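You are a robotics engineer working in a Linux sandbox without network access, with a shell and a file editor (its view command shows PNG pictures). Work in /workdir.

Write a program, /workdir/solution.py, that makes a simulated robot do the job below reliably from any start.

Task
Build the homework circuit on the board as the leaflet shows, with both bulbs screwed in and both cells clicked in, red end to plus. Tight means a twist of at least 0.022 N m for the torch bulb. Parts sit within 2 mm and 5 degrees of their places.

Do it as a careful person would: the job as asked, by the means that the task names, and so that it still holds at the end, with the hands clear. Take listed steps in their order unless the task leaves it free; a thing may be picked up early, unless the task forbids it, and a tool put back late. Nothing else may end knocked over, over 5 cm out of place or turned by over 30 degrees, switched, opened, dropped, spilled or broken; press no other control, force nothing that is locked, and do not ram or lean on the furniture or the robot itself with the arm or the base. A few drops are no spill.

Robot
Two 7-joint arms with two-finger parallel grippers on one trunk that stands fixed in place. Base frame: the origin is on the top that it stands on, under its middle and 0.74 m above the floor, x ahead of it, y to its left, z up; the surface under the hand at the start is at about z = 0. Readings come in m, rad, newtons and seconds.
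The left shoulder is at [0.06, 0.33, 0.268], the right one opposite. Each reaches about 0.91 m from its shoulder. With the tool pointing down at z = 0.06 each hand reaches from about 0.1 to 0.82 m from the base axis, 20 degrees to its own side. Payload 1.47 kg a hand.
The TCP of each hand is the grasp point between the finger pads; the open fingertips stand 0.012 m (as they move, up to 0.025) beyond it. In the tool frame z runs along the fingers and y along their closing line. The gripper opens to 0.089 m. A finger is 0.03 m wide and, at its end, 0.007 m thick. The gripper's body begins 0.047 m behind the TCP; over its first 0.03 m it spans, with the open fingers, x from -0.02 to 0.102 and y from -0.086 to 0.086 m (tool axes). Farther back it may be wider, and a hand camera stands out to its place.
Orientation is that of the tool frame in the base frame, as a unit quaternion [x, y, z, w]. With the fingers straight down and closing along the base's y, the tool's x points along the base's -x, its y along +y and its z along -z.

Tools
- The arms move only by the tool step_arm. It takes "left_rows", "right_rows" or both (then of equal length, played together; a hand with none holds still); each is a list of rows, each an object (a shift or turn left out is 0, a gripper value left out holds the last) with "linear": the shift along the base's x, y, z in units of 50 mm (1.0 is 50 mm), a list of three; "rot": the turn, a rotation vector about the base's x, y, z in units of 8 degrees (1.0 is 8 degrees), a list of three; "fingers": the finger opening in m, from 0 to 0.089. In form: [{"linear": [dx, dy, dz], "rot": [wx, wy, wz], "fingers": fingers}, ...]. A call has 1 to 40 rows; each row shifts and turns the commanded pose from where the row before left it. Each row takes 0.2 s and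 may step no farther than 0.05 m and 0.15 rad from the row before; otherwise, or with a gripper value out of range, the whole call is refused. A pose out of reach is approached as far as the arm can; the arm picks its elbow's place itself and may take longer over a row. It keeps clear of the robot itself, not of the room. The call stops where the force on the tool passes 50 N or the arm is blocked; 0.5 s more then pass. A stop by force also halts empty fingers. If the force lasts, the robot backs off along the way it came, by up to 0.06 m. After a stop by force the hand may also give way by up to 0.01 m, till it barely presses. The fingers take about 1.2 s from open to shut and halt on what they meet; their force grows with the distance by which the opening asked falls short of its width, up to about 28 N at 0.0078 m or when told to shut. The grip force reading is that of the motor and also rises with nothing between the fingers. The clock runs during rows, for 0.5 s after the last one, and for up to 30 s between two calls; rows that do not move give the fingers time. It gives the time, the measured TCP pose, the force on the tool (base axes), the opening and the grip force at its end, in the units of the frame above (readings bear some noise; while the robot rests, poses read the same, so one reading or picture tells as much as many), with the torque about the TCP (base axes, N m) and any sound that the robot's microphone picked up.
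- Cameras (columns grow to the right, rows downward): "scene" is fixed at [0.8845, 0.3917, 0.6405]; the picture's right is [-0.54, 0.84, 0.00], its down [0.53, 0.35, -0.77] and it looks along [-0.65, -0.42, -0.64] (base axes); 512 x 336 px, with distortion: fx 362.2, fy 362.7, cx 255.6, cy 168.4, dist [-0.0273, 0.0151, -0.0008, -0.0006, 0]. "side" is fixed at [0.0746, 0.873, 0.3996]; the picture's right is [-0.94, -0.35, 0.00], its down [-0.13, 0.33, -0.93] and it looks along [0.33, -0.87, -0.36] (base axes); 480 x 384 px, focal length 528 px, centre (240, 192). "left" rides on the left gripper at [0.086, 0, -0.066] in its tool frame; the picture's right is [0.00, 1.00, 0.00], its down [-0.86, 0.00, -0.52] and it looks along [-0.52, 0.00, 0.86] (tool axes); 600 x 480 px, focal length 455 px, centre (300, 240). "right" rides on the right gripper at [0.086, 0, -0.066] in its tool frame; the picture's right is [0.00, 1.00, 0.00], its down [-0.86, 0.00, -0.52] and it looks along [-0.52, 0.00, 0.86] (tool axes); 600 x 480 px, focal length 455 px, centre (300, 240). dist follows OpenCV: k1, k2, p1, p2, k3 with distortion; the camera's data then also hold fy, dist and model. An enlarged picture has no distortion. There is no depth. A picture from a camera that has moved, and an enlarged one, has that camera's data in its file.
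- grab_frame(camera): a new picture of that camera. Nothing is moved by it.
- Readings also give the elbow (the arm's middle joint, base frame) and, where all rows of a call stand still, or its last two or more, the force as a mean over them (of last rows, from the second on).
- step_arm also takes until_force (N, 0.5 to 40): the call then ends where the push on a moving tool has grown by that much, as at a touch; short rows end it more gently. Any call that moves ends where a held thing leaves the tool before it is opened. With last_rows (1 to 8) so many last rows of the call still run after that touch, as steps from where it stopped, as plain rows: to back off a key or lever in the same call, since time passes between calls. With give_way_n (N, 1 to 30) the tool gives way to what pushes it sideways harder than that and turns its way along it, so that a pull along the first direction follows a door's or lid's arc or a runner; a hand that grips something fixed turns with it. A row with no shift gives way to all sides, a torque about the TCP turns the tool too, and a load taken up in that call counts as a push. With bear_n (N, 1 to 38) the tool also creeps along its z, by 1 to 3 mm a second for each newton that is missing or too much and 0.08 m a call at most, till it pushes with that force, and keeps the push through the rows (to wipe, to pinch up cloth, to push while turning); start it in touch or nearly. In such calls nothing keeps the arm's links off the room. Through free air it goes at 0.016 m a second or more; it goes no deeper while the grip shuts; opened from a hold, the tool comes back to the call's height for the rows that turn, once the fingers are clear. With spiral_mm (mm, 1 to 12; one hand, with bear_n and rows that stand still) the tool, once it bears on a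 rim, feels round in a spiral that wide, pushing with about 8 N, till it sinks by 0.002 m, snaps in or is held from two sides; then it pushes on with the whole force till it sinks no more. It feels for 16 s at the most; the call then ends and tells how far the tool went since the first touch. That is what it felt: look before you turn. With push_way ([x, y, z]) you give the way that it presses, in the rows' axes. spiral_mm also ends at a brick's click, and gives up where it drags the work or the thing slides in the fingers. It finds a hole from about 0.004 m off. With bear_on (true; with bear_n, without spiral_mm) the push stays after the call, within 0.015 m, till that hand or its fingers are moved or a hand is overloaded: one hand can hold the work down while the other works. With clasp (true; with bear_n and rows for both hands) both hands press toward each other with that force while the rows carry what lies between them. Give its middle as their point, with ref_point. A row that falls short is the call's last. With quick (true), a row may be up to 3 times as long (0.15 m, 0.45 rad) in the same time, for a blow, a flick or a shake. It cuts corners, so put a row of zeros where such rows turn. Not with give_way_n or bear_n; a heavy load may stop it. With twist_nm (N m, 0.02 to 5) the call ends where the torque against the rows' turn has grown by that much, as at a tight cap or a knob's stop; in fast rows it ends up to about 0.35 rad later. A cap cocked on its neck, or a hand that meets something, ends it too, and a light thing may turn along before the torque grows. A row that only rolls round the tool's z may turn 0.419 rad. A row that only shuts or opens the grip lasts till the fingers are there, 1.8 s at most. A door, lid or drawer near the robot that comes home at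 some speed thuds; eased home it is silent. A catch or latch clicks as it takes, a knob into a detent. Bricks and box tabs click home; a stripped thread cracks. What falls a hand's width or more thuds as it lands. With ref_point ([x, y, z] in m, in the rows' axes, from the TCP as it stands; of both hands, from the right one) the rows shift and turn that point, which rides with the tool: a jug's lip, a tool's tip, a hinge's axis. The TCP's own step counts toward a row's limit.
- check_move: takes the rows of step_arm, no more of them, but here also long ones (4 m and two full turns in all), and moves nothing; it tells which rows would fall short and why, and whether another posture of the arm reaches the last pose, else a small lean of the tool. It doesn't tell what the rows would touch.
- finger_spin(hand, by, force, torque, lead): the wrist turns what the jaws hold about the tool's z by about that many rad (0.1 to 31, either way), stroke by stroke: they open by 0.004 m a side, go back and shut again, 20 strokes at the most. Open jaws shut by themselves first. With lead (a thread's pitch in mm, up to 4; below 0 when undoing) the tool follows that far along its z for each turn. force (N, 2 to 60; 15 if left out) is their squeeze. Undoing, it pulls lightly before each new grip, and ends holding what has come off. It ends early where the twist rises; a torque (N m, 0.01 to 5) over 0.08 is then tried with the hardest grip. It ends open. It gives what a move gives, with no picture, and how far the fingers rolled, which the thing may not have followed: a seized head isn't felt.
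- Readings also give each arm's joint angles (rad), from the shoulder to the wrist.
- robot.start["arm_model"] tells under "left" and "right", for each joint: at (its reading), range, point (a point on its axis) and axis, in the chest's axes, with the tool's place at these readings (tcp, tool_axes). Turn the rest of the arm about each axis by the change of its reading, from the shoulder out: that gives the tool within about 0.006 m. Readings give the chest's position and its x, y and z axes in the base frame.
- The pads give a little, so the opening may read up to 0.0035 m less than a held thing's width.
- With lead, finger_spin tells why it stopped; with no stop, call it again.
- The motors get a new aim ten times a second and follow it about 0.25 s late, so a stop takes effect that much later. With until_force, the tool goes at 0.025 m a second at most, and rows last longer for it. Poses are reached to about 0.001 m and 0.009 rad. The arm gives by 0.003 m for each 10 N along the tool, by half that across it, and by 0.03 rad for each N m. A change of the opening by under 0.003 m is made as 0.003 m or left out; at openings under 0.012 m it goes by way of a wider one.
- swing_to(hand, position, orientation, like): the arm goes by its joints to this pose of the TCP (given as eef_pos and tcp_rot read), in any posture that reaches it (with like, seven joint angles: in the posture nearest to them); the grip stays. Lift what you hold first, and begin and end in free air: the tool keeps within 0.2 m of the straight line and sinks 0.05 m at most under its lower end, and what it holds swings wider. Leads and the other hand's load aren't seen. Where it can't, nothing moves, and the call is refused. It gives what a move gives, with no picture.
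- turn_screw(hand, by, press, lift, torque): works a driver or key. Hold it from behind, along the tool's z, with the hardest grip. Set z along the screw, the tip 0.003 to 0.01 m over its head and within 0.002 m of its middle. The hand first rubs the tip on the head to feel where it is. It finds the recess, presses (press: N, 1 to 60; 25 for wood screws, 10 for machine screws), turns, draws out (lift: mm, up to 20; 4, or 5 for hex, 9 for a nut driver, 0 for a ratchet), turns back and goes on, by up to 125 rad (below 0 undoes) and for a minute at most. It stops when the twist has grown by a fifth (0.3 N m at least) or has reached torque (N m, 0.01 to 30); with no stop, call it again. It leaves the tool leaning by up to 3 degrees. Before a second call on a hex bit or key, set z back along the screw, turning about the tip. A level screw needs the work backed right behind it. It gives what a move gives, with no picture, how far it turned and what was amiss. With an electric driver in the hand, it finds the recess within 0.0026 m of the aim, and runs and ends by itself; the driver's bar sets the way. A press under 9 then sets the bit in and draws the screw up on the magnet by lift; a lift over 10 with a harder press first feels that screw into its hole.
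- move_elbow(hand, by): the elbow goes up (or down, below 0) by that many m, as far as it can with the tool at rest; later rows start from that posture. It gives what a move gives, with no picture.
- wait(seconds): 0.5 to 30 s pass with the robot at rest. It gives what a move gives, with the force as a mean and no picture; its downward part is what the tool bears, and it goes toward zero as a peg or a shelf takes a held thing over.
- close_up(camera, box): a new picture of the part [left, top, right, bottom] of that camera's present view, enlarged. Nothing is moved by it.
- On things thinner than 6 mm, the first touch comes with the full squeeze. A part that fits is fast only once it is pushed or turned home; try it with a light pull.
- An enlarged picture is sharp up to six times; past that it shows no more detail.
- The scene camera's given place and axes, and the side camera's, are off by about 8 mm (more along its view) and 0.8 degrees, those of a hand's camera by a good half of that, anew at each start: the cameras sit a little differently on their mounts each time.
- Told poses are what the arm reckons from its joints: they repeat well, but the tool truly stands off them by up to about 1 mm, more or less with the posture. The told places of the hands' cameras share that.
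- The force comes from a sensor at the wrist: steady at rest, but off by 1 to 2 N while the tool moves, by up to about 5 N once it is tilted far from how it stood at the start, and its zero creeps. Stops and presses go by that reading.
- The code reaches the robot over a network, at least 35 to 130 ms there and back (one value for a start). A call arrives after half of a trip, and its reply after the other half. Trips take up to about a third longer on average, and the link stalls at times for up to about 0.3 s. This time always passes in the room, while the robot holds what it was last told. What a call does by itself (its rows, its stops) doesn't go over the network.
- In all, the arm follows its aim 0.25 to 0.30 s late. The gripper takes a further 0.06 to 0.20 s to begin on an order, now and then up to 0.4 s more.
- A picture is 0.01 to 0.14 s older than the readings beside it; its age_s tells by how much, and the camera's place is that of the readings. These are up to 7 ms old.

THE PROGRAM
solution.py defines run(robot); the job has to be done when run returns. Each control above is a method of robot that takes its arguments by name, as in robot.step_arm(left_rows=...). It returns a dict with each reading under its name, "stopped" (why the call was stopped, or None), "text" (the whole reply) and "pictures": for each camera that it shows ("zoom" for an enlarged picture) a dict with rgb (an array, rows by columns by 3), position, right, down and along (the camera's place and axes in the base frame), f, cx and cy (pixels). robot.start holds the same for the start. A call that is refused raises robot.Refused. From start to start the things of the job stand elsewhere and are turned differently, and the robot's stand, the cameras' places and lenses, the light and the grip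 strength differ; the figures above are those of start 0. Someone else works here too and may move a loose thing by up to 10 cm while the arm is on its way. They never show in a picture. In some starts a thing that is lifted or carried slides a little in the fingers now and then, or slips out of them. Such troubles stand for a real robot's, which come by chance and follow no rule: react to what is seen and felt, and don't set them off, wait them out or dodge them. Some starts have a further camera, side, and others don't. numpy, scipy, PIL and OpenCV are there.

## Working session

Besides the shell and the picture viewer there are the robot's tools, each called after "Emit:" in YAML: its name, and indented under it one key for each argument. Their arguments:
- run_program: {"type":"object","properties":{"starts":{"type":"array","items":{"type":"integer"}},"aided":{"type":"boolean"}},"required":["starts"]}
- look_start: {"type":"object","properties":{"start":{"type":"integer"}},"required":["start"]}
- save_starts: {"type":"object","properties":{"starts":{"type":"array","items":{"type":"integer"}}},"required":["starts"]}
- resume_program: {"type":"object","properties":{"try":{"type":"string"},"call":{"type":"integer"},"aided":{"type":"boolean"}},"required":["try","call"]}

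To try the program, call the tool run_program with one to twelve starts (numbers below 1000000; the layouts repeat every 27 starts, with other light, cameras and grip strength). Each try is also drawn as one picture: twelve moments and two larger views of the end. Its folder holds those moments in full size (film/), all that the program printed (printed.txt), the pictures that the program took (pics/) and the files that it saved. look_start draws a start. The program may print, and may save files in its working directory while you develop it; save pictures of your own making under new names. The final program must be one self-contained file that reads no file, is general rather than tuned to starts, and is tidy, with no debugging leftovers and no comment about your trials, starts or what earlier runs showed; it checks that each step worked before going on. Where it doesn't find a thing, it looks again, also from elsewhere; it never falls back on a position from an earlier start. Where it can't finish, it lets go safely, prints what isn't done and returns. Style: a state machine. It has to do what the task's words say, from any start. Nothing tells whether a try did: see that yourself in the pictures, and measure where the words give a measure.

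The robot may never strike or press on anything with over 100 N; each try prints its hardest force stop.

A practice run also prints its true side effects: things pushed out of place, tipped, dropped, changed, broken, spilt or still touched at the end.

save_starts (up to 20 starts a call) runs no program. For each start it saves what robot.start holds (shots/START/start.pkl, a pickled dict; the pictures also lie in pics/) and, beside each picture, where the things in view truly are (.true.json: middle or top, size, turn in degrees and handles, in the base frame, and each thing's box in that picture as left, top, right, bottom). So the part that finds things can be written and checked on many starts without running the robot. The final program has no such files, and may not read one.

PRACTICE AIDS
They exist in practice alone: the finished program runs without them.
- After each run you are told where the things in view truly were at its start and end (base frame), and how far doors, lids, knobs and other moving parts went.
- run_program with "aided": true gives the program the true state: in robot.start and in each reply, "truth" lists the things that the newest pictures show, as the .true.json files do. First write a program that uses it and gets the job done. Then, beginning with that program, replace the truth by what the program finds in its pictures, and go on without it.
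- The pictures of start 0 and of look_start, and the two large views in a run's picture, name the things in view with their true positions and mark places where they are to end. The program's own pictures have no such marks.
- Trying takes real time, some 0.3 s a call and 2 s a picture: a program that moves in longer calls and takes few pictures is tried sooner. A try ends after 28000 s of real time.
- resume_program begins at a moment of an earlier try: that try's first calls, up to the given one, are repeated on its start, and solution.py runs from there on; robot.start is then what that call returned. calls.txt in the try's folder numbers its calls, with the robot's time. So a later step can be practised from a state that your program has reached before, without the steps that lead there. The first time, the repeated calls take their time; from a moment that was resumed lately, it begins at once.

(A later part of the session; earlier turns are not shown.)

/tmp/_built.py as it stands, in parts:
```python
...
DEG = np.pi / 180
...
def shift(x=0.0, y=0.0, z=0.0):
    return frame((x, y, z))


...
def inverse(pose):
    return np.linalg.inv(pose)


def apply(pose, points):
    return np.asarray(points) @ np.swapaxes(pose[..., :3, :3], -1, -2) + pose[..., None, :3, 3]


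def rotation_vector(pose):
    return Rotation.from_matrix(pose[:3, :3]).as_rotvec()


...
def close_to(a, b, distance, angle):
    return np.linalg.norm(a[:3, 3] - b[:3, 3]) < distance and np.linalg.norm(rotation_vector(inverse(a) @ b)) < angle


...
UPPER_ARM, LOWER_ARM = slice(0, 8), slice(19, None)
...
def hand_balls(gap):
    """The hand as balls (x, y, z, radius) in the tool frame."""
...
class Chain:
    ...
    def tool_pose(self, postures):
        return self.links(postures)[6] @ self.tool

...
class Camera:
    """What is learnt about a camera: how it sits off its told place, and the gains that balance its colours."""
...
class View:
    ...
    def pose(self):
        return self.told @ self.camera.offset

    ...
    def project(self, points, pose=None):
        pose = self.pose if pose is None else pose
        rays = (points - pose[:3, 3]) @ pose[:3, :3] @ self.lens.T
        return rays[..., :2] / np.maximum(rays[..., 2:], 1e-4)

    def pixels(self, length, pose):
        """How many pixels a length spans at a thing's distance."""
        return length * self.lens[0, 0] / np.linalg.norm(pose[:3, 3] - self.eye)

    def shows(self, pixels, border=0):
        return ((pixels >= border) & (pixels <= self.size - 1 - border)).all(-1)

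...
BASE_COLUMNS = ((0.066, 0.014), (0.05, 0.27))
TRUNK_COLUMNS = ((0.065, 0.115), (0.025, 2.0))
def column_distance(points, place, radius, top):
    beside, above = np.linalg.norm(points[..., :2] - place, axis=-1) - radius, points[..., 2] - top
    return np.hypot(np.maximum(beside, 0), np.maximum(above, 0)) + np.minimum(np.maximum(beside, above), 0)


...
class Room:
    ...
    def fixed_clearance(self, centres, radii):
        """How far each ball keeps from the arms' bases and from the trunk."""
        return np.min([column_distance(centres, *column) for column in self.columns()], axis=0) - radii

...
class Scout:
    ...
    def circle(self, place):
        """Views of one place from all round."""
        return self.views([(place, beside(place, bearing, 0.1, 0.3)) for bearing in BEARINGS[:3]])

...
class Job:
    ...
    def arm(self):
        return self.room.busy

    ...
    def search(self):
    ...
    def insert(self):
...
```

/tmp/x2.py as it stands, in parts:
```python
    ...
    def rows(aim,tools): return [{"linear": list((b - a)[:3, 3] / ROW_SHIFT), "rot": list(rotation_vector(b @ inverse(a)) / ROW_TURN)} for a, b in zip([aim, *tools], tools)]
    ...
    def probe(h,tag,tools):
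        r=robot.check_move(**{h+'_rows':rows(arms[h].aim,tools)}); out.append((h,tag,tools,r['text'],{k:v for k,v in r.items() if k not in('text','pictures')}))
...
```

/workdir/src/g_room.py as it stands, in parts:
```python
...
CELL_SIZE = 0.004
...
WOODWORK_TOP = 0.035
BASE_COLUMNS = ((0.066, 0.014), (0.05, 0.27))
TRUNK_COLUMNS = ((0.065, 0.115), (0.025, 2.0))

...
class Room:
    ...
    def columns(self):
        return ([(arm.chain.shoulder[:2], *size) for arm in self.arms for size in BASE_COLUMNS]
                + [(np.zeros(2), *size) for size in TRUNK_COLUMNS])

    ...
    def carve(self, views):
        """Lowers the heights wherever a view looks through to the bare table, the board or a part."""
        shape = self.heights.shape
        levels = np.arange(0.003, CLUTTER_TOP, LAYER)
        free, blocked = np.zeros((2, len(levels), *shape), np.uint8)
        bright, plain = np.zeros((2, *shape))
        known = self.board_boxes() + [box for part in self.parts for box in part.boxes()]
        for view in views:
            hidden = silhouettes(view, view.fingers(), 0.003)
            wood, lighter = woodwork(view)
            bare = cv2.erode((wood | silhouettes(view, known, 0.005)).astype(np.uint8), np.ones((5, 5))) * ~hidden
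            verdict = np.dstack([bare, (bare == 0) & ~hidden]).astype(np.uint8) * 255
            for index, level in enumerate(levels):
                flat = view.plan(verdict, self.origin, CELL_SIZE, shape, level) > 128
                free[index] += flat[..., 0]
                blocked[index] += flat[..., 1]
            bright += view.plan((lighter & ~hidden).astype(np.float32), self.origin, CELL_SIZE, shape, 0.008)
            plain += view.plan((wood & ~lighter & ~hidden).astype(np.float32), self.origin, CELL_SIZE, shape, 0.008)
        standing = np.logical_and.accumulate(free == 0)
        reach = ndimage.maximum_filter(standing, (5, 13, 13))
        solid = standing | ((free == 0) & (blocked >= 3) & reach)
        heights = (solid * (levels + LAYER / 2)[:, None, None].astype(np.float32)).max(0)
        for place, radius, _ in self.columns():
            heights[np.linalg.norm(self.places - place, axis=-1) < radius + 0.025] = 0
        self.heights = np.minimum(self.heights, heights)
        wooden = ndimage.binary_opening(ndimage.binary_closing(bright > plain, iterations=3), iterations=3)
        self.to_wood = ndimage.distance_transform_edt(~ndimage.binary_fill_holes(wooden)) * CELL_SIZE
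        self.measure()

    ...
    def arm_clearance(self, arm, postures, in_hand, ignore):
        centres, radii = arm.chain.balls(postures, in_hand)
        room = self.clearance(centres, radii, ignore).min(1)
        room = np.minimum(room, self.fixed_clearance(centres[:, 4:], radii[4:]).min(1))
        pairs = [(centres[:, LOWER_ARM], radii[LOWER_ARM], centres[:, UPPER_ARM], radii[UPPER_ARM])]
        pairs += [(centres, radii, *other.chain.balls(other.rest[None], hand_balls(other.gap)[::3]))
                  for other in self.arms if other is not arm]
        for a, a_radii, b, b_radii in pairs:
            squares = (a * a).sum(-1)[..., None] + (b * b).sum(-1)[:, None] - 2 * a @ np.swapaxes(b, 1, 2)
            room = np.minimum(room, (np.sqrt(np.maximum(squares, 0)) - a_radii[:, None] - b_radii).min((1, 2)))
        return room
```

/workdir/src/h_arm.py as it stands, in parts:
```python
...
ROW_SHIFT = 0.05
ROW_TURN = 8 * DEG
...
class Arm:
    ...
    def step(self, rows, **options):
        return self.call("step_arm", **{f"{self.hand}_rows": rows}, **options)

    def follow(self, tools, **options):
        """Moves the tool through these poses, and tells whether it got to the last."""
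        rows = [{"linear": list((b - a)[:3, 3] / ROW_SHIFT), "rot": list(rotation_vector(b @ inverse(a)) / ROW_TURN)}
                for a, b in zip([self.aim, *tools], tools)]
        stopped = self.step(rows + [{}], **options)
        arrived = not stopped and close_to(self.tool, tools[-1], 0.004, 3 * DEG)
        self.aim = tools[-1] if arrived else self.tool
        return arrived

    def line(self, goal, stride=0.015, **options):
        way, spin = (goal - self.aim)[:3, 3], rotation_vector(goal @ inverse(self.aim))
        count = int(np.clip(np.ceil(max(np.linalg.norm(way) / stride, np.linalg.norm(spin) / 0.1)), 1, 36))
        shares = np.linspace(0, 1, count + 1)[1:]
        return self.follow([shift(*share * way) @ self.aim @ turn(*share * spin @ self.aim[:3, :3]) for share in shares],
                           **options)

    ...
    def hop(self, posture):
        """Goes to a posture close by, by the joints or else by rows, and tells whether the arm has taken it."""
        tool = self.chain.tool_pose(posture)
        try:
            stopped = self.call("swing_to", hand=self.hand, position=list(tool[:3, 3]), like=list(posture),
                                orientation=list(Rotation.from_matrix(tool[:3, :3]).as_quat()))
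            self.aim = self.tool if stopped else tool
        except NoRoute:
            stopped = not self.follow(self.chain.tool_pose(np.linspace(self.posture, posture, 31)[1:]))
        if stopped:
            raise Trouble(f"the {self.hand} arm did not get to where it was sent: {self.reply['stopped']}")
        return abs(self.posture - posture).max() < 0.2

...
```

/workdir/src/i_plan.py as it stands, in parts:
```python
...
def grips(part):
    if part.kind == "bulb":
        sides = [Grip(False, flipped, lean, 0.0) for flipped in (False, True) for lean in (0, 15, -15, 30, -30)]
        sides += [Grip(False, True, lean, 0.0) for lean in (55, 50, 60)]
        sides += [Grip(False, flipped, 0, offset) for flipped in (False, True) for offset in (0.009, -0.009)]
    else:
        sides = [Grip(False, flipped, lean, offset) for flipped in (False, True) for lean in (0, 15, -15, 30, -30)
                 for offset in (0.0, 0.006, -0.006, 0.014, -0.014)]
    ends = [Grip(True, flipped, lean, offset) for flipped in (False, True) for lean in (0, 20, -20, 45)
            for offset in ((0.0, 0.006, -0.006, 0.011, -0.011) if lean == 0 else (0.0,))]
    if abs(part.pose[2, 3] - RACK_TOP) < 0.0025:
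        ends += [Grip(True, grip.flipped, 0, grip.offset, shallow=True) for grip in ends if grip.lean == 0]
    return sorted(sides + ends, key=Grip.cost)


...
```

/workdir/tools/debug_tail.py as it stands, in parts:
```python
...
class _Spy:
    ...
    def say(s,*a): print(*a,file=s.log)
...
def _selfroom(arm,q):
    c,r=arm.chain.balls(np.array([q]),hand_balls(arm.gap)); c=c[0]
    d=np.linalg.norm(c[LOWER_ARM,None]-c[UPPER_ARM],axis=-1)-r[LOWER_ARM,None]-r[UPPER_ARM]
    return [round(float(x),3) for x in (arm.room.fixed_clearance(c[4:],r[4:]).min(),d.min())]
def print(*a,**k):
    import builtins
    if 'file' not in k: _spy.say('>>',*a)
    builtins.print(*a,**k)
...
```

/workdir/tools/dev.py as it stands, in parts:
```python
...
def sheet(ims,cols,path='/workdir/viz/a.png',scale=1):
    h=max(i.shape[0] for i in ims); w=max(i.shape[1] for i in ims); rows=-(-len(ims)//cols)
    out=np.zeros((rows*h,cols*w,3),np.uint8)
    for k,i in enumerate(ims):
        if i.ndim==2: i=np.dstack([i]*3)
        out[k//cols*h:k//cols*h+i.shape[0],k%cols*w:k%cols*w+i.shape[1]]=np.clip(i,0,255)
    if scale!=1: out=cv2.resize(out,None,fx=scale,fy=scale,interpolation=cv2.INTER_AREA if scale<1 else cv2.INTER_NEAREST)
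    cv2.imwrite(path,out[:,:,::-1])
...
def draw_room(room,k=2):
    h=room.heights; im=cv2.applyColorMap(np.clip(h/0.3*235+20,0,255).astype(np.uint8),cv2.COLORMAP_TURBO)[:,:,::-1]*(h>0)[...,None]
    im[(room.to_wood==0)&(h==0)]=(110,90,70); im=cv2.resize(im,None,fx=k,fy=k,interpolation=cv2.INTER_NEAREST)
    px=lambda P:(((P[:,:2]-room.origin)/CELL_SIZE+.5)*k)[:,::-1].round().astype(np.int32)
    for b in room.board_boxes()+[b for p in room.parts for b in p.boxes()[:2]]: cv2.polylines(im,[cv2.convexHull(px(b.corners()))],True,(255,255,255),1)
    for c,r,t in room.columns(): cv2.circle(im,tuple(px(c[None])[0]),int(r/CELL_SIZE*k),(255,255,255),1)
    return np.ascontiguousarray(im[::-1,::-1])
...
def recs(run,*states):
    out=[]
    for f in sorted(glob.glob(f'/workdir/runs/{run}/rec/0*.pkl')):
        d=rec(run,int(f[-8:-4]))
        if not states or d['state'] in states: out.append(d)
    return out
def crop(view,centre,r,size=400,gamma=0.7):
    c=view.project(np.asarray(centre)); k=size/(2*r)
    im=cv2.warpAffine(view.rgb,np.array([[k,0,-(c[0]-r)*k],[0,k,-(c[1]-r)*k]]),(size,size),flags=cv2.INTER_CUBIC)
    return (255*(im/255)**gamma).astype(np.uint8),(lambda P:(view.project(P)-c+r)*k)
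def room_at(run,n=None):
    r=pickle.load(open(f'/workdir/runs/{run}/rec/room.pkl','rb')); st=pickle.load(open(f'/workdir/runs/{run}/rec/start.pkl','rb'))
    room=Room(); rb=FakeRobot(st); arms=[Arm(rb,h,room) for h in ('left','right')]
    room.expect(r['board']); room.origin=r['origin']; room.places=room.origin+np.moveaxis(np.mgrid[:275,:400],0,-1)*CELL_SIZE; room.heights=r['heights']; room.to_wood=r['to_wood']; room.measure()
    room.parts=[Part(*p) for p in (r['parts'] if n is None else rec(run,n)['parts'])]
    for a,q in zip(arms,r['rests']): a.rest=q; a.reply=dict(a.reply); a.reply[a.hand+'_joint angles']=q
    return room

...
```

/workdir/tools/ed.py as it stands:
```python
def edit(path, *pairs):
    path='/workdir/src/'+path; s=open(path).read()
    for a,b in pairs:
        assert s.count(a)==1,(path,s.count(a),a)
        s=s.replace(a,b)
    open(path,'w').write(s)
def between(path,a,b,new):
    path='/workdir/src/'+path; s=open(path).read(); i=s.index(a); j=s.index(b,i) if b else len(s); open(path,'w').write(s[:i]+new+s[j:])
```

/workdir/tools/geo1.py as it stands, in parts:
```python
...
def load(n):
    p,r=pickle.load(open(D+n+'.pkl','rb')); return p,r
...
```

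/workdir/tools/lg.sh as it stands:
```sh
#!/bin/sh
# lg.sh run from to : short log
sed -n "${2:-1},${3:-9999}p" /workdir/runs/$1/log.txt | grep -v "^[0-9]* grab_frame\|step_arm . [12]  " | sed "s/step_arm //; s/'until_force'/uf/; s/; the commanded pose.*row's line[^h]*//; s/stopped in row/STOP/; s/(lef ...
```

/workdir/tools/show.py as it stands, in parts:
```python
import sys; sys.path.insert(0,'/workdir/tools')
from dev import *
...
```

```bash
cd /workdir && cat > /tmp/t8.py <<'E'
import sys; sys.path.insert(0,'tools')
from dev import *
import re
out,_=pickle.load(open('runs/018_start0/probe.pkl','rb'))
print(Counter(re.sub(r'[\d.]+','#',re.search(r'\(row \d+: ([^;]*)',o[3]).group(1)) if '(row' in o[3] else o[3][:60] for o in out))
balls=hand_balls(0.089); cur=None
for h,(base,z,az,yaw,lean),tools,text,_ in out:
    m=re.search(r'\(row (\d+): ([^;]*)',text); key=(h,base,z)
    if key!=cur: print('\n',h[0],base,z,end=': '); cur=key
    if not m: print('-',end=' '); continue
    k=int(m.group(1))-1; T=tools[k]; c=apply(T,balls[:,:3]); d=np.linalg.norm(T[:2,3]-base)
    cols=BASE_COLUMNS if base[1] else TRUNK_COLUMNS
    cl=np.min([column_distance(c,np.array(base),*s) for s in cols],0)-balls[:,3]
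    print('%s%d/%d'%('|' if yaw==0 and lean==0 else '',d*1000,cl.min()*1000)+('' if 'body' in m.group(2) else '*'),end=' ')
E
python /tmp/t8.py
```

```text
Counter({"the arm would meet the robot's body": 138, 'joint #, # at its end (# is at the shoulder)': 72, 'the arm would meet the other arm': 33, 'joint # at its end (# is at the shoulder)': 10, 'every row is in reach': 8, 'joint #, #, # at its end (# is at the shoulder)': 3})

 l (0.06, 0.33) 0.03: |173/6 119/5 179/46 131/32 270/159* 270/190* |173/6* 113/0 173/40 125/26 173/62 77/15 |270/102 270/155* 270/136 270/157 270/159 270/190 
 l (0.06, 0.33) 0.085: |173/6 113/0 155/22 119/20 270/159* 270/201* |167/0 107/-6 149/16 113/14 143/32* 83/23 |167/0 270/155* 143/10* 270/170 143/32* 270/201 
 l (0.06, 0.33) 0.15: |167/0 119/5 143/10 119/20 270/159* 270/205* |167/0 119/5 143/10 113/14 125/14 71/11 |173/6 125/11 149/16 270/170 119/8 71/11 
 l (0.06, 0.33) 0.25: |143/36 71/20 131/20 113/14 270/172 270/205* |143/36 65/16 131/20 113/14 77/27 71/20 |143/36 65/16 137/25 270/170 83/32 65/16 
 l (0.06, -0.33) 0.03: |270/102* 270/155* 270/136* 270/157* 270/159* 270/190* |167/0 107/-6 155/22 125/26 269/159* 269/190* |270/102 270/155 270/136* 270/157* 270/159 270/190 
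 l (0.06, -0.33) 0.085: |270/102* 270/155* 270/136* 270/170* 270/159* 270/201* |161/-5 107/-6* 143/10 113/14 269/159* 269/201* |167/0 270/155 270/136* 270/170* 258/147* 270/201 
 l (0.06, -0.33) 0.15: |270/102* 270/155* 270/136* 270/170* 270/159* 270/205* |155/-11* 113/0* 143/10* 107/8 269/159* 269/205* |209/42* 270/155 270/136* 270/170* 215/105* 270/205 
 l (0.06, -0.33) 0.25: |270/116* 270/179* 270/143* 270/170* 270/172* 270/205* |137/36* 269/179* 125/15* 269/170* 269/172* 269/205* |209/65* 161/96* 270/143* 270/170* 179/93* 137/78* 
 r (0.06, -0.33) 0.03: |179/12 119/5 270/136* 270/157* 270/159* 270/190* |173/6 107/-6 269/136* 269/157* 185/74 77/15 |270/102 270/155* 270/136* 270/157* 270/159 270/190 
 r (0.06, -0.33) 0.085: |173/6 113/0 270/136* 270/170* 270/159* 270/201* |167/0 113/0 269/136* 269/170* 143/32* 83/23 |167/0 270/155 270/136* 270/170* 143/32* 270/201 
 r (0.06, -0.33) 0.15: |167/0 125/11 270/136* 270/170* 270/159* 270/205* |167/0 119/5 269/136* 269/170* 119/8 65/5 |167/0 119/5 270/136* 270/170* 119/8 71/11 
 r (0.06, -0.33) 0.25: |143/36 71/20 270/143* 125/26 270/172 270/205* |137/36 65/16 269/143* 119/20 77/27 65/16 |137/36 71/20 270/143* 270/170* 77/27 71/20 
 l (0, 0) 0.03: |119/-28 53/-35 113/-30 95/-18 270/144* 270/190* |270/88 270/143 270/121* 270/155* 270/144* 270/190* 
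 l (0, 0) 0.085: |101/-40 - 83/-32 65/-17 270/154* 270/190* |270/98 270/161 270/126* 270/155* 270/154* 270/190* 
 l (0, 0) 0.15: |83/-35 - 71/-29 - 270/184* 270/193* |270/128 270/180 71/-29 270/163 270/184 270/193* 
 l (0, 0) 0.25: |59/-31 - - - 270/184* 270/230* |270/128 270/180 - - 270/184 270/230* 
```

```bash
cd /workdir && sed -n 186,192p runs/017_start1/calls.txt | cut -c1-260; sed -n 214,218p runs/017_start2/calls.txt | cut -c1-200; cat > /tmp/x3.py <<'E'
def run(robot):
    import pickle
    pics={c:robot.close_up(camera=c,box=b)['pictures']['zoom'] for c,b in (('scene',[0,0,512,336]),)}
    r=robot.wait(seconds=0.5)
    pickle.dump((pics,{k:v for k,v in r.items() if k!='pictures'},robot.start.get('text')),open('dump.pkl','wb'))
E
cat src/[a-y]_*.py /tmp/x3.py > solution.py
```

```text
186 316.8 s swing_to
187 323.2 s step_arm
188 324.2 s step_arm
189 331.1 s step_arm
190 336.8 s step_arm
191 337.8 s step_arm
192 339.7 s swing_to
214 348.3 s step_arm
215 352.5 s step_arm
216 353.9 s step_arm
217 357.1 s step_arm
218 358.1 s step_arm
```

Emit:
resume_program:
  try: "017_start1"
  call: 190

```text
start 1: the program ran to its end; ended at 338 s after 2 calls; force stops 0; side effects: none; picture: runs/019_start1/film.png
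truly, at the start (base frame, m): blue link middle [0.285, 0.689, 0.008], turned 175.0 degrees; blue link middle [0.327, 0.753, 0.008], turned 59.0 degrees; blue link middle [0.286, 0.634, 0.008], turned 173.0 degrees; blue link middle [0.365, 0.632, 0.008], turned 166.0 degrees; blue link middle [0.144, 0.572, 0.008], turned -48.0 degrees; red switch block middle [0.185, 0.447, 0.014], turned -115.0 degrees; green resistor block middle [0.252, 0.589, 0.011], turned 15.0 degrees; yellow bulb holder middle [0.157, 0.347, 0.013], turned 81.0 degrees; yellow bulb holder middle [0.244, 0.056, 0.013], turned 110.0 degrees; torch bulb middle [0.086, 0.135, 0.007], turned -133.0 degrees; red-tipped cell middle [0.324, 0.021, 0.007], turned -106.0 degrees; torch bulb middle [0.228, 0.117, 0.007], turned -109.0 degrees; red-tipped cell middle [0.251, 0.214, 0.007], turned 111.0 degrees; bulb and cell rack middle [0.395, 0.177, 0.007], turned -90.0 degrees; white plug middle [0.559, 0.01, 0.005], turned 0.0 degrees; orange seal ring middle [0.228, 0.82, 0.004], turned -90.0 degrees
truly, at the end (base frame, m): blue link middle [0.285, 0.689, 0.008], turned 175.0 degrees; blue link middle [0.327, 0.753, 0.008], turned 59.0 degrees; blue link middle [0.286, 0.634, 0.008], turned 173.0 degrees; blue link middle [0.365, 0.632, 0.008], turned 166.0 degrees; blue link middle [0.144, 0.572, 0.008], turned -48.0 degrees; red switch block middle [0.385, 0.35, 0.026], turned 90.0 degrees; green resistor block middle [0.28, 0.385, 0.023], turned 0.0 degrees; yellow bulb holder middle [0.157, 0.347, 0.013], turned 81.0 degrees; yellow bulb holder middle [0.315, 0.42, 0.025], turned -90.0 degrees; torch bulb middle [0.086, 0.135, 0.007], turned -133.0 degrees; red-tipped cell middle [0.324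, 0.021, 0.007], turned -106.0 degrees; torch bulb middle [0.228, 0.117, 0.007], turned -109.0 degrees; red-tipped cell middle [0.251, 0.214, 0.007], turned 111.0 degrees; bulb and cell rack middle [0.395, 0.177, 0.007], turned -90.0 degrees; circuit leaflet middle [0.571, 0.371, 0.133], turned -88.0 degrees
```

Emit:
resume_program:
  try: "017_start1"
  call: 186

```text
start 1: the program ran to its end; ended at 318 s after 2 calls; force stops 0; side effects: none; picture: runs/020_start1/film.png
truly, at the start (base frame, m): blue link middle [0.285, 0.689, 0.008], turned 175.0 degrees; blue link middle [0.327, 0.753, 0.008], turned 59.0 degrees; blue link middle [0.286, 0.634, 0.008], turned 173.0 degrees; blue link middle [0.365, 0.632, 0.008], turned 166.0 degrees; blue link middle [0.144, 0.572, 0.008], turned -48.0 degrees; red switch block middle [0.185, 0.447, 0.014], turned -115.0 degrees; green resistor block middle [0.252, 0.589, 0.011], turned 15.0 degrees; yellow bulb holder middle [0.157, 0.347, 0.013], turned 81.0 degrees; yellow bulb holder middle [0.244, 0.056, 0.013], turned 110.0 degrees; torch bulb middle [0.086, 0.135, 0.007], turned -133.0 degrees; red-tipped cell middle [0.324, 0.021, 0.007], turned -106.0 degrees; torch bulb middle [0.228, 0.117, 0.007], turned -109.0 degrees; red-tipped cell middle [0.251, 0.214, 0.007], turned 111.0 degrees; bulb and cell rack middle [0.395, 0.177, 0.007], turned -90.0 degrees; white plug middle [0.559, 0.01, 0.005], turned 0.0 degrees; orange seal ring middle [0.228, 0.82, 0.004], turned -90.0 degrees
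truly, at the end (base frame, m): blue link middle [0.285, 0.689, 0.008], turned 175.0 degrees; blue link middle [0.327, 0.753, 0.008], turned 59.0 degrees; blue link middle [0.286, 0.634, 0.008], turned 173.0 degrees; blue link middle [0.365, 0.632, 0.008], turned 166.0 degrees; blue link middle [0.144, 0.572, 0.008], turned -48.0 degrees; red switch block middle [0.385, 0.35, 0.026], turned 90.0 degrees; green resistor block middle [0.28, 0.385, 0.023], turned 0.0 degrees; yellow bulb holder middle [0.157, 0.347, 0.013], turned 81.0 degrees; yellow bulb holder middle [0.315, 0.42, 0.025], turned -90.0 degrees; torch bulb middle [0.086, 0.135, 0.007], turned -133.0 degrees; red-tipped cell middle [0.324, 0.021, 0.007], turned -106.0 degrees; torch bulb middle [0.228, 0.117, 0.007], turned -109.0 degrees; red-tipped cell middle [0.251, 0.214, 0.007], turned 111.0 degrees; bulb and cell rack middle [0.395, 0.177, 0.007], turned -90.0 degrees; circuit leaflet middle [0.571, 0.371, 0.133], turned -88.0 degrees
```

```bash
cd /workdir && cat > /tmp/t9.py <<'E'
import sys; sys.path.insert(0,'tools')
from dev import *
pics,r,_=pickle.load(open('runs/020_start1/dump.pkl','rb'))
room=room_at('017_start1'); arm=room.arms[0]; q=np.array(r['left_joint angles']); print(q,r['left_eef_pos'],r['left_finger_gap'],arm.chain.shoulder)
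c,rad=arm.chain.balls(q[None],hand_balls(r['left_finger_gap'])); c=c[0]
f=room.fixed_clearance(c[4:],rad[4:]); i=f.argsort()[:4]+4; print('fixed',i,f[i-4],c[i])
d=np.linalg.norm(c[LOWER_ARM,None]-c[UPPER_ARM],axis=-1)-rad[LOWER_ARM,None]-rad[UPPER_ARM]; print('pair',d.min(),np.unravel_index(d.argmin(),d.shape))
v=View(pics['scene'],Camera()); im=v.rgb.copy(); p=v.project(np.array([0.12,0.33,0.2])); print(v.size,p)
for P,R in zip(c,rad):
    if R>0.015: cv2.circle(im,tuple(v.project(P).astype(int)),int(v.pixels(R,shift(*P))),(0,255,0),1)
k=v.size[0]/512; a=(p-90*k).astype(int).clip(0); b=(p+90*k).astype(int)
sheet([cv2.resize(x[a[1]:b[1],a[0]:b[0]],(600,600),interpolation=cv2.INTER_CUBIC) for x in (v.rgb,im)],2)
E
python /tmp/t9.py
```

```text
[ 0.522  0.487 -1.62   2.838 -2.384 -1.065  2.662] [0.1819, 0.3495, 0.0857] 0.0591 [0.06  0.33  0.268]
fixed [45 44 43 42] [0.018 0.02  0.023 0.028] [[0.121 0.383 0.133]
 [0.128 0.376 0.125]
 [0.136 0.37  0.117]
 [0.143 0.363 0.108]]
pair 0.0597399529663711 (np.int64(33), np.int64(0))
[512 333] [254.444 103.289]
```

View /workdir/viz/a.png

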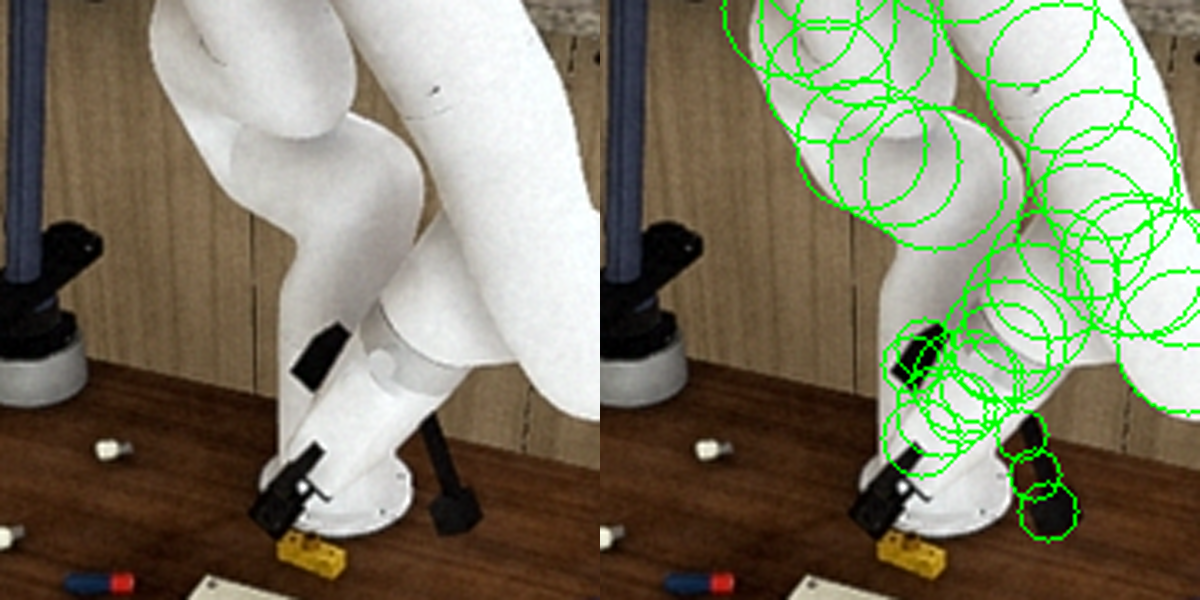

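```bash
cd /workdir && python - <<'E'
import sys; sys.path.insert(0,'/workdir/tools')
from ed import *
edit('g_room.py',('BASE_COLUMNS = ((0.066, 0.014), (0.05, 0.27))\n','BASE_COLUMN = (0.077, 0.27)\n'),
 ('[(arm.chain.shoulder[:2], *size) for arm in self.arms for size in BASE_COLUMNS]','[(arm.chain.shoulder[:2], *BASE_COLUMN) for arm in self.arms]'),
 ('< radius + 0.025] = 0','< max(radius + 0.015, 0.05)] = 0'),
 ('self.fixed_clearance(centres[:, 4:], radii[4:]).min(1))','self.fixed_clearance(centres, radii)[:, UPPER_ARM.stop:].min(1))'),
 ('- a_radii[:, None] - b_radii).min((1, 2)))','- a_radii[:, None] - b_radii).min((1, 2))\n                              - SELF_MARGIN)'),
 ('TRUNK_COLUMNS =','SELF_MARGIN = 0.025\nTRUNK_COLUMNS ='))
between('h_arm.py','    def follow(','    def line(','''    def rows(self, tools):
        return [{"linear": list((b - a)[:3, 3] / ROW_SHIFT), "rot": list(rotation_vector(b @ inverse(a)) / ROW_TURN)}
                for a, b in zip([self.aim, *tools], tools)]

    def follow(self, tools, **options):
        """Moves the tool through these poses, and tells whether it got to the last."""
        stopped = self.step(self.rows(tools) + [{}], **options)
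        arrived = not stopped and close_to(self.tool, tools[-1], 0.004, 3 * DEG)
        self.aim = tools[-1] if arrived else self.tool
        return arrived

''')
edit('h_arm.py',('''            stopped = not self.follow(self.chain.tool_pose(np.linspace(self.posture, posture, 31)[1:]))
''','''            tools = self.chain.tool_pose(np.linspace(self.posture, posture, 31)[1:])
            if "every row is in reach" not in self.robot.check_move(**{f"{self.hand}_rows": self.rows(tools)})["text"]:
                raise
            stopped = not self.follow(tools)
'''))
edit('i_plan.py',('for lean in (0, 20, -20, 45)','for lean in (0, 20, -20, 30, -30, 45)'))
s=open('/workdir/tools/debug_tail.py').read()
s=s.replace("""                raise
            j=s.job
""","""                s.n-=1; raise
            j=s.job
            if name=='check_move': s.say(s.n,name,r['text'][:20],r['text'][-150:]); return r
""").replace("arm.room.fixed_clearance(c[4:],r[4:])","arm.room.fixed_clearance(c[8:],r[8:])")
open('/workdir/tools/debug_tail.py','w').write(s)
E
cat > /tmp/t10.py <<'E'
import sys; sys.path.insert(0,'tools')
from dev import *
ims=[]
for run,P in (('017_start5',(0.412,-0.397)),('017_start10',(0.395,-0.262)),('017_start5',(0.197,-0.171))):
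    room=room_at(run); P=np.array([*P,0.007]); print(run,[np.round(p.pose[:3,3],3) for p in room.parts if p.kind=='bulb'])
    d=[d for d in recs(run,'search','survey') if d['view'].shows(d['view'].project(P),60)][-1]; ims.append(crop(d['view'],P,130,400)[0])
    im=draw_room(room,5); c=((P[:2]-room.origin)/CELL_SIZE+.5)*5; r,cc=int(im.shape[0]-c[0]),int(im.shape[1]-c[1]); ims.append(im[max(r-200,0):r+200,cc-200:cc+200])
sheet(ims[::2]+ims[1::2],3)
E
python /tmp/t10.py
```

```text
017_start5 [array([ 0.408, -0.401,  0.007]), array([ 0.2  , -0.166,  0.007])]
017_start10 [array([0.315, 0.07 , 0.048]), array([ 0.399, -0.259,  0.007])]
017_start5 [array([ 0.408, -0.401,  0.007]), array([ 0.2  , -0.166,  0.007])]
```

View /workdir/viz/a.png

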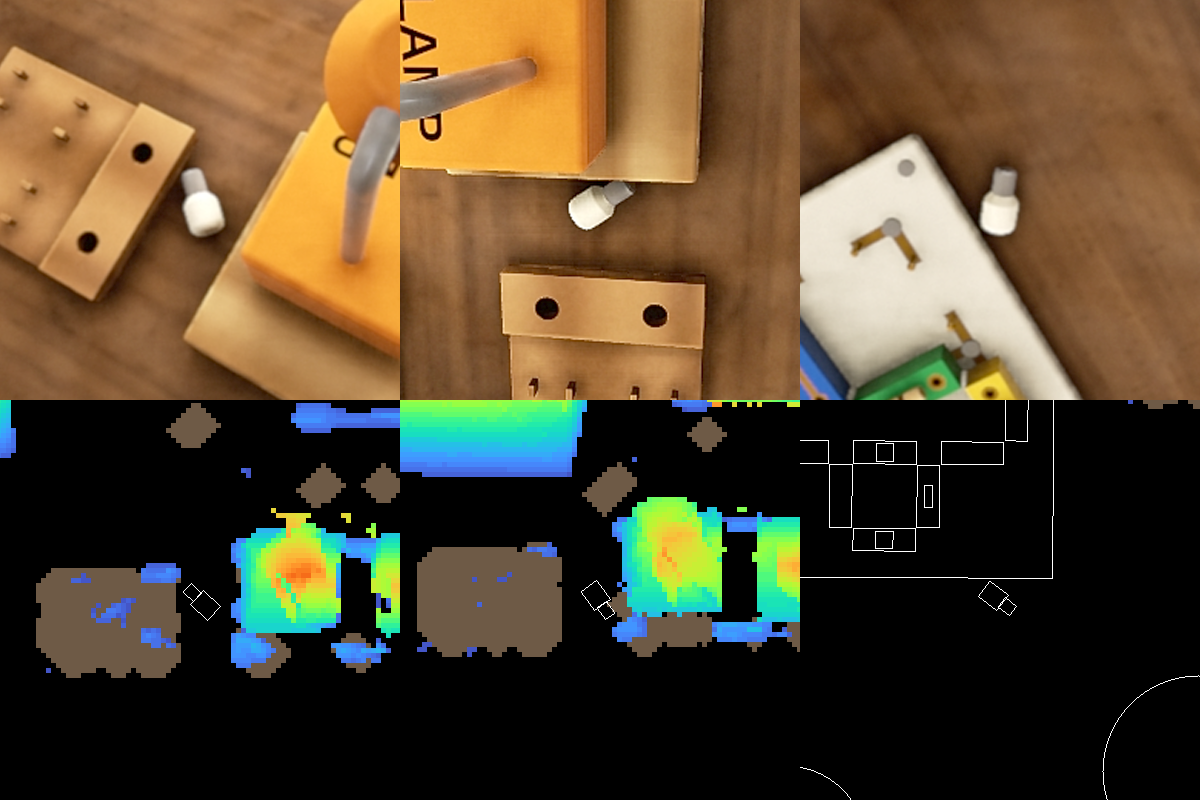

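```bash
cd /workdir && W=150 tools/lg.sh 017_start4 | grep -A400 "approach.*bulb" | grep "approach t\|>>\|{uf\|REF" | sed 's/, shallow=F//; s/lean=//; s/offset=//; s/{uf: 4.0}//' | sed -n 1,48p; grep -h -A12 "left the tool" runs/017_start[368]/log.txt | grep "swing_to\|approach t" | cut -c1-170
```

```text
== approach t=661 bulb left G(F, T, 0, 0.0) TABLE cost 0.6 [ 0.306 -0.257  0.007] -> [ 0.28  -0.26   0.007]
443 l 15  [0.3063, -0.2573, 0.0284] F [-0.1, -0.2, 0.2] gap 0.0239 0.0 
449 l 13  [0.2801, -0.2603, 0.0388] F [0.0, -0.2, 0.1] gap 0.0149 16.1 
450 l 16  [0.2796, -0.2598, 0.0284] F [0.0, -0.5, 0.6] gap 0.0149 14.9 STOP 15 forcehe tool got
== approach t=688 bulb left G(F, T, 55, 0.0) slot cost 3.2 [ 0.28  -0.26   0.007] -> [ 0.315 -0.08   0.048]
461 l 15  [0.27, -0.2539, 0.0284] F [1.0, -1.4, 2.1] gap 0.0239 0.1 
471 l 10  [0.3192, -0.1016, 0.0824] F [-0.5, -1.0, -1.1] gap 0.0143 16.2 
473 l 7  [0.3179, -0.1036, 0.0727] F [-1.4, -2.0, -1.7] gap 0.0143 15.8 
>> align: the bulb did not get above its place: None
478 l 14  [0.3189, -0.103, 0.0915] F [-1.1, -1.6, -0.9] gap 0.0143 16.0 
>> align: the bulb did not get above its place: None
486 l 12  [0.2776, -0.2588, 0.0543] F [0.8, -0.5, 1.2] gap 0.0143 16.6 
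>> lay_down: the bulb did not get down to the table
489 l 12  [0.2782, -0.2592, 0.0542] F [0.8, -0.5, 1.3] gap 0.0143 16.1 
>> lay_down: the bulb did not get down to the table
492 l 12  [0.278, -0.2594, 0.0537] F [0.9, -0.5, 1.2] gap 0.0143 15.9 
>> lay_down: the bulb did not get down to the table
495 l 12  [0.2782, -0.2595, 0.0541] F [0.8, -0.3, 1.2] gap 0.0143 16.0 
>> lay_down: the bulb did not get down to the table
497 l 7  [0.2776, -0.2598, 0.0327] F [0.7, -0.7, 1.3] gap 0.0149 16.2 STOP 4 forcehe tool got
== approach t=800 bulb right G(T, T, 0, -0.006, shallow=T) TABLE cost 2.2 [ 0.34  -0.344  0.012] -> [ 0.4   -0.26   0.007]
525 r 15  [0.3459, -0.351, 0.0396] F [0.6, 0.1, -0.2] gap 0.0381 0.2 
>> the fingers did not get hold of the bulb
== approach t=838 bulb right G(F, T, -15, 0.0) TABLE cost 2.2 [ 0.28  -0.261  0.008] -> [ 0.4   -0.26   0.007]
546 r 15  [0.2815, -0.2617, 0.0306] F [0.7, 0.3, -0.2] gap 0.0236 0.1 
553 r 13  [0.4021, -0.2561, 0.0383] F [0.3, 0.1, -0.3] gap 0.0149 15.7 
554 r 16  [0.4021, -0.2564, 0.0294] F [0.7, -0.1, -0.2] gap 0.0149 16.1 STOP 13 forcehe tool got
== approach t=869 bulb left G(F, T, 50, 0.0) slot cost 2.1 [ 0.4   -0.26   0.007] -> [ 0.315 -0.08   0.048]
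569 l 15  [0.406, -0.2506, 0.0301] F [-0.4, -0.6, 1.5] gap 0.0236 0.1 
577 l 10  [0.336, -0.088, 0.0802] F [-1.2, -0.8, -0.4] gap 0.0143 16.1 
579 l 3  [0.337, -0.0871, 0.0756] F [-1.2, -0.6, -0.4] gap 0.0143 16.4 
580 l 19  [0.3373, -0.0878, 0.061] F [-1.4, -0.7, 0.5] gap 0.0143 16.6 STOP 18 forcehe tool got
588 l 15  [0.3158, -0.0797, 0.0736] F [-0.2, -0.1, 0.2] gap 0.0236 0.0 
== approach t=969 bulb right G(T, F, 0, 0.006, shallow=T) TABLE cost 3.0 [ 0.342 -0.345  0.012] -> [ 0.4   -0.26   0.007]
604 r 15  [0.3464, -0.3517, 0.0395] F [0.6, 0.0, -0.5] gap 0.0381 0.1 
>> the fingers did not get hold of the bulb
== approach t=1010 bulb right G(T, T, 0, 0.0, shallow=T) TABLE cost 3.2 [ 0.341 -0.347  0.012] -> [ 0.4   -0.26   0.007]
627 r 15  [0.3409, -0.3525, 0.0393] F [1.1, 0.2, -0.3] gap 0.0381 0.2 
>> the fingers did not get hold of the bulb
== approach t=1040 bulb right G(T, F, 0, -0.006, shallow=T) TABLE cost 3.8 [ 0.341 -0.348  0.012] -> [ 0.4   -0.26   0.007]
650 r 15  [0.3341, -0.353, 0.0394] F [1.0, 0.6, -0.4] gap 0.0384 0.1 
>> the fingers did not get hold of the bulb
== approach t=1083 bulb right G(T, T, 0, -0.011, shallow=T) TABLE cost 3.9 [ 0.341 -0.35   0.012] -> [0.32  0.1   0.007]
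673 r 15  [0.3509, -0.3575, 0.039] F [1.2, 0.1, -0.4] gap 0.0381 0.0 
>> the fingers did not get hold of the bulb
== approach t=1122 bulb right G(T, F, 0, 0.006, shallow=T) TABLE cost 4.7 [ 0.341 -0.352  0.012] -> [0.32  0.1   0.007]
696 r 15  [0.3457, -0.3589, 0.039] F [0.8, 0.4, -0.8] gap 0.0375 0.2 
>> the fingers did not get hold of the bulb
230 swing_to r 0  [0.3564, 0.037, 0.097] F [0.0, -0.3, 0.1] gap 0.0065 0.1 stopped (right hand): the held thing left the tool; the commanded pose is now the measured one
286 swing_to l 0  [0.4383, 0.2849, 0.0924] F [-0.7, -2.9, 1.0] gap 0.0068 0.1 stopped (left hand): the held thing left the tool; the commanded pose is now the measured on
348 swing_to l 0  [0.2835, 0.3031, 0.1116] F [-0.3, -0.3, 0.4] gap 0.0068 0.0 stopped (left hand): the held thing left the tool; the commanded pose is now the measured on
```

```bash
cd /workdir && wc -l src/* && cat build.sh
```

```text
   97 src/a_frames.py
  139 src/b_things.py
  147 src/c_kinematics.py
  111 src/d_views.py
  153 src/e_fit.py
  156 src/f_find.py
  155 src/g_room.py
  226 src/h_arm.py
  238 src/i_plan.py
  143 src/j_scout.py
  339 src/k_job.py
 1904 total
#!/bin/sh
# build.sh [debug [RUN RECNUMBER CALL [extra.py]]]
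cd /workdir; cat src/[a-y]_*.py > solution.py
if [ "$1" = debug ]; then cat tools/debug_tail.py >> solution.py
 if [ -n "$2" ]; then echo "_RESUME=('$2',$3,$4)" >> solution.py; else echo "_RESUME=None" >> solution.py; fi
 [ -n "$5" ] && cat $5 >> solution.py
fi
python -c "import ast;ast.parse(open('solution.py').read())"; wc -l solution.py
```

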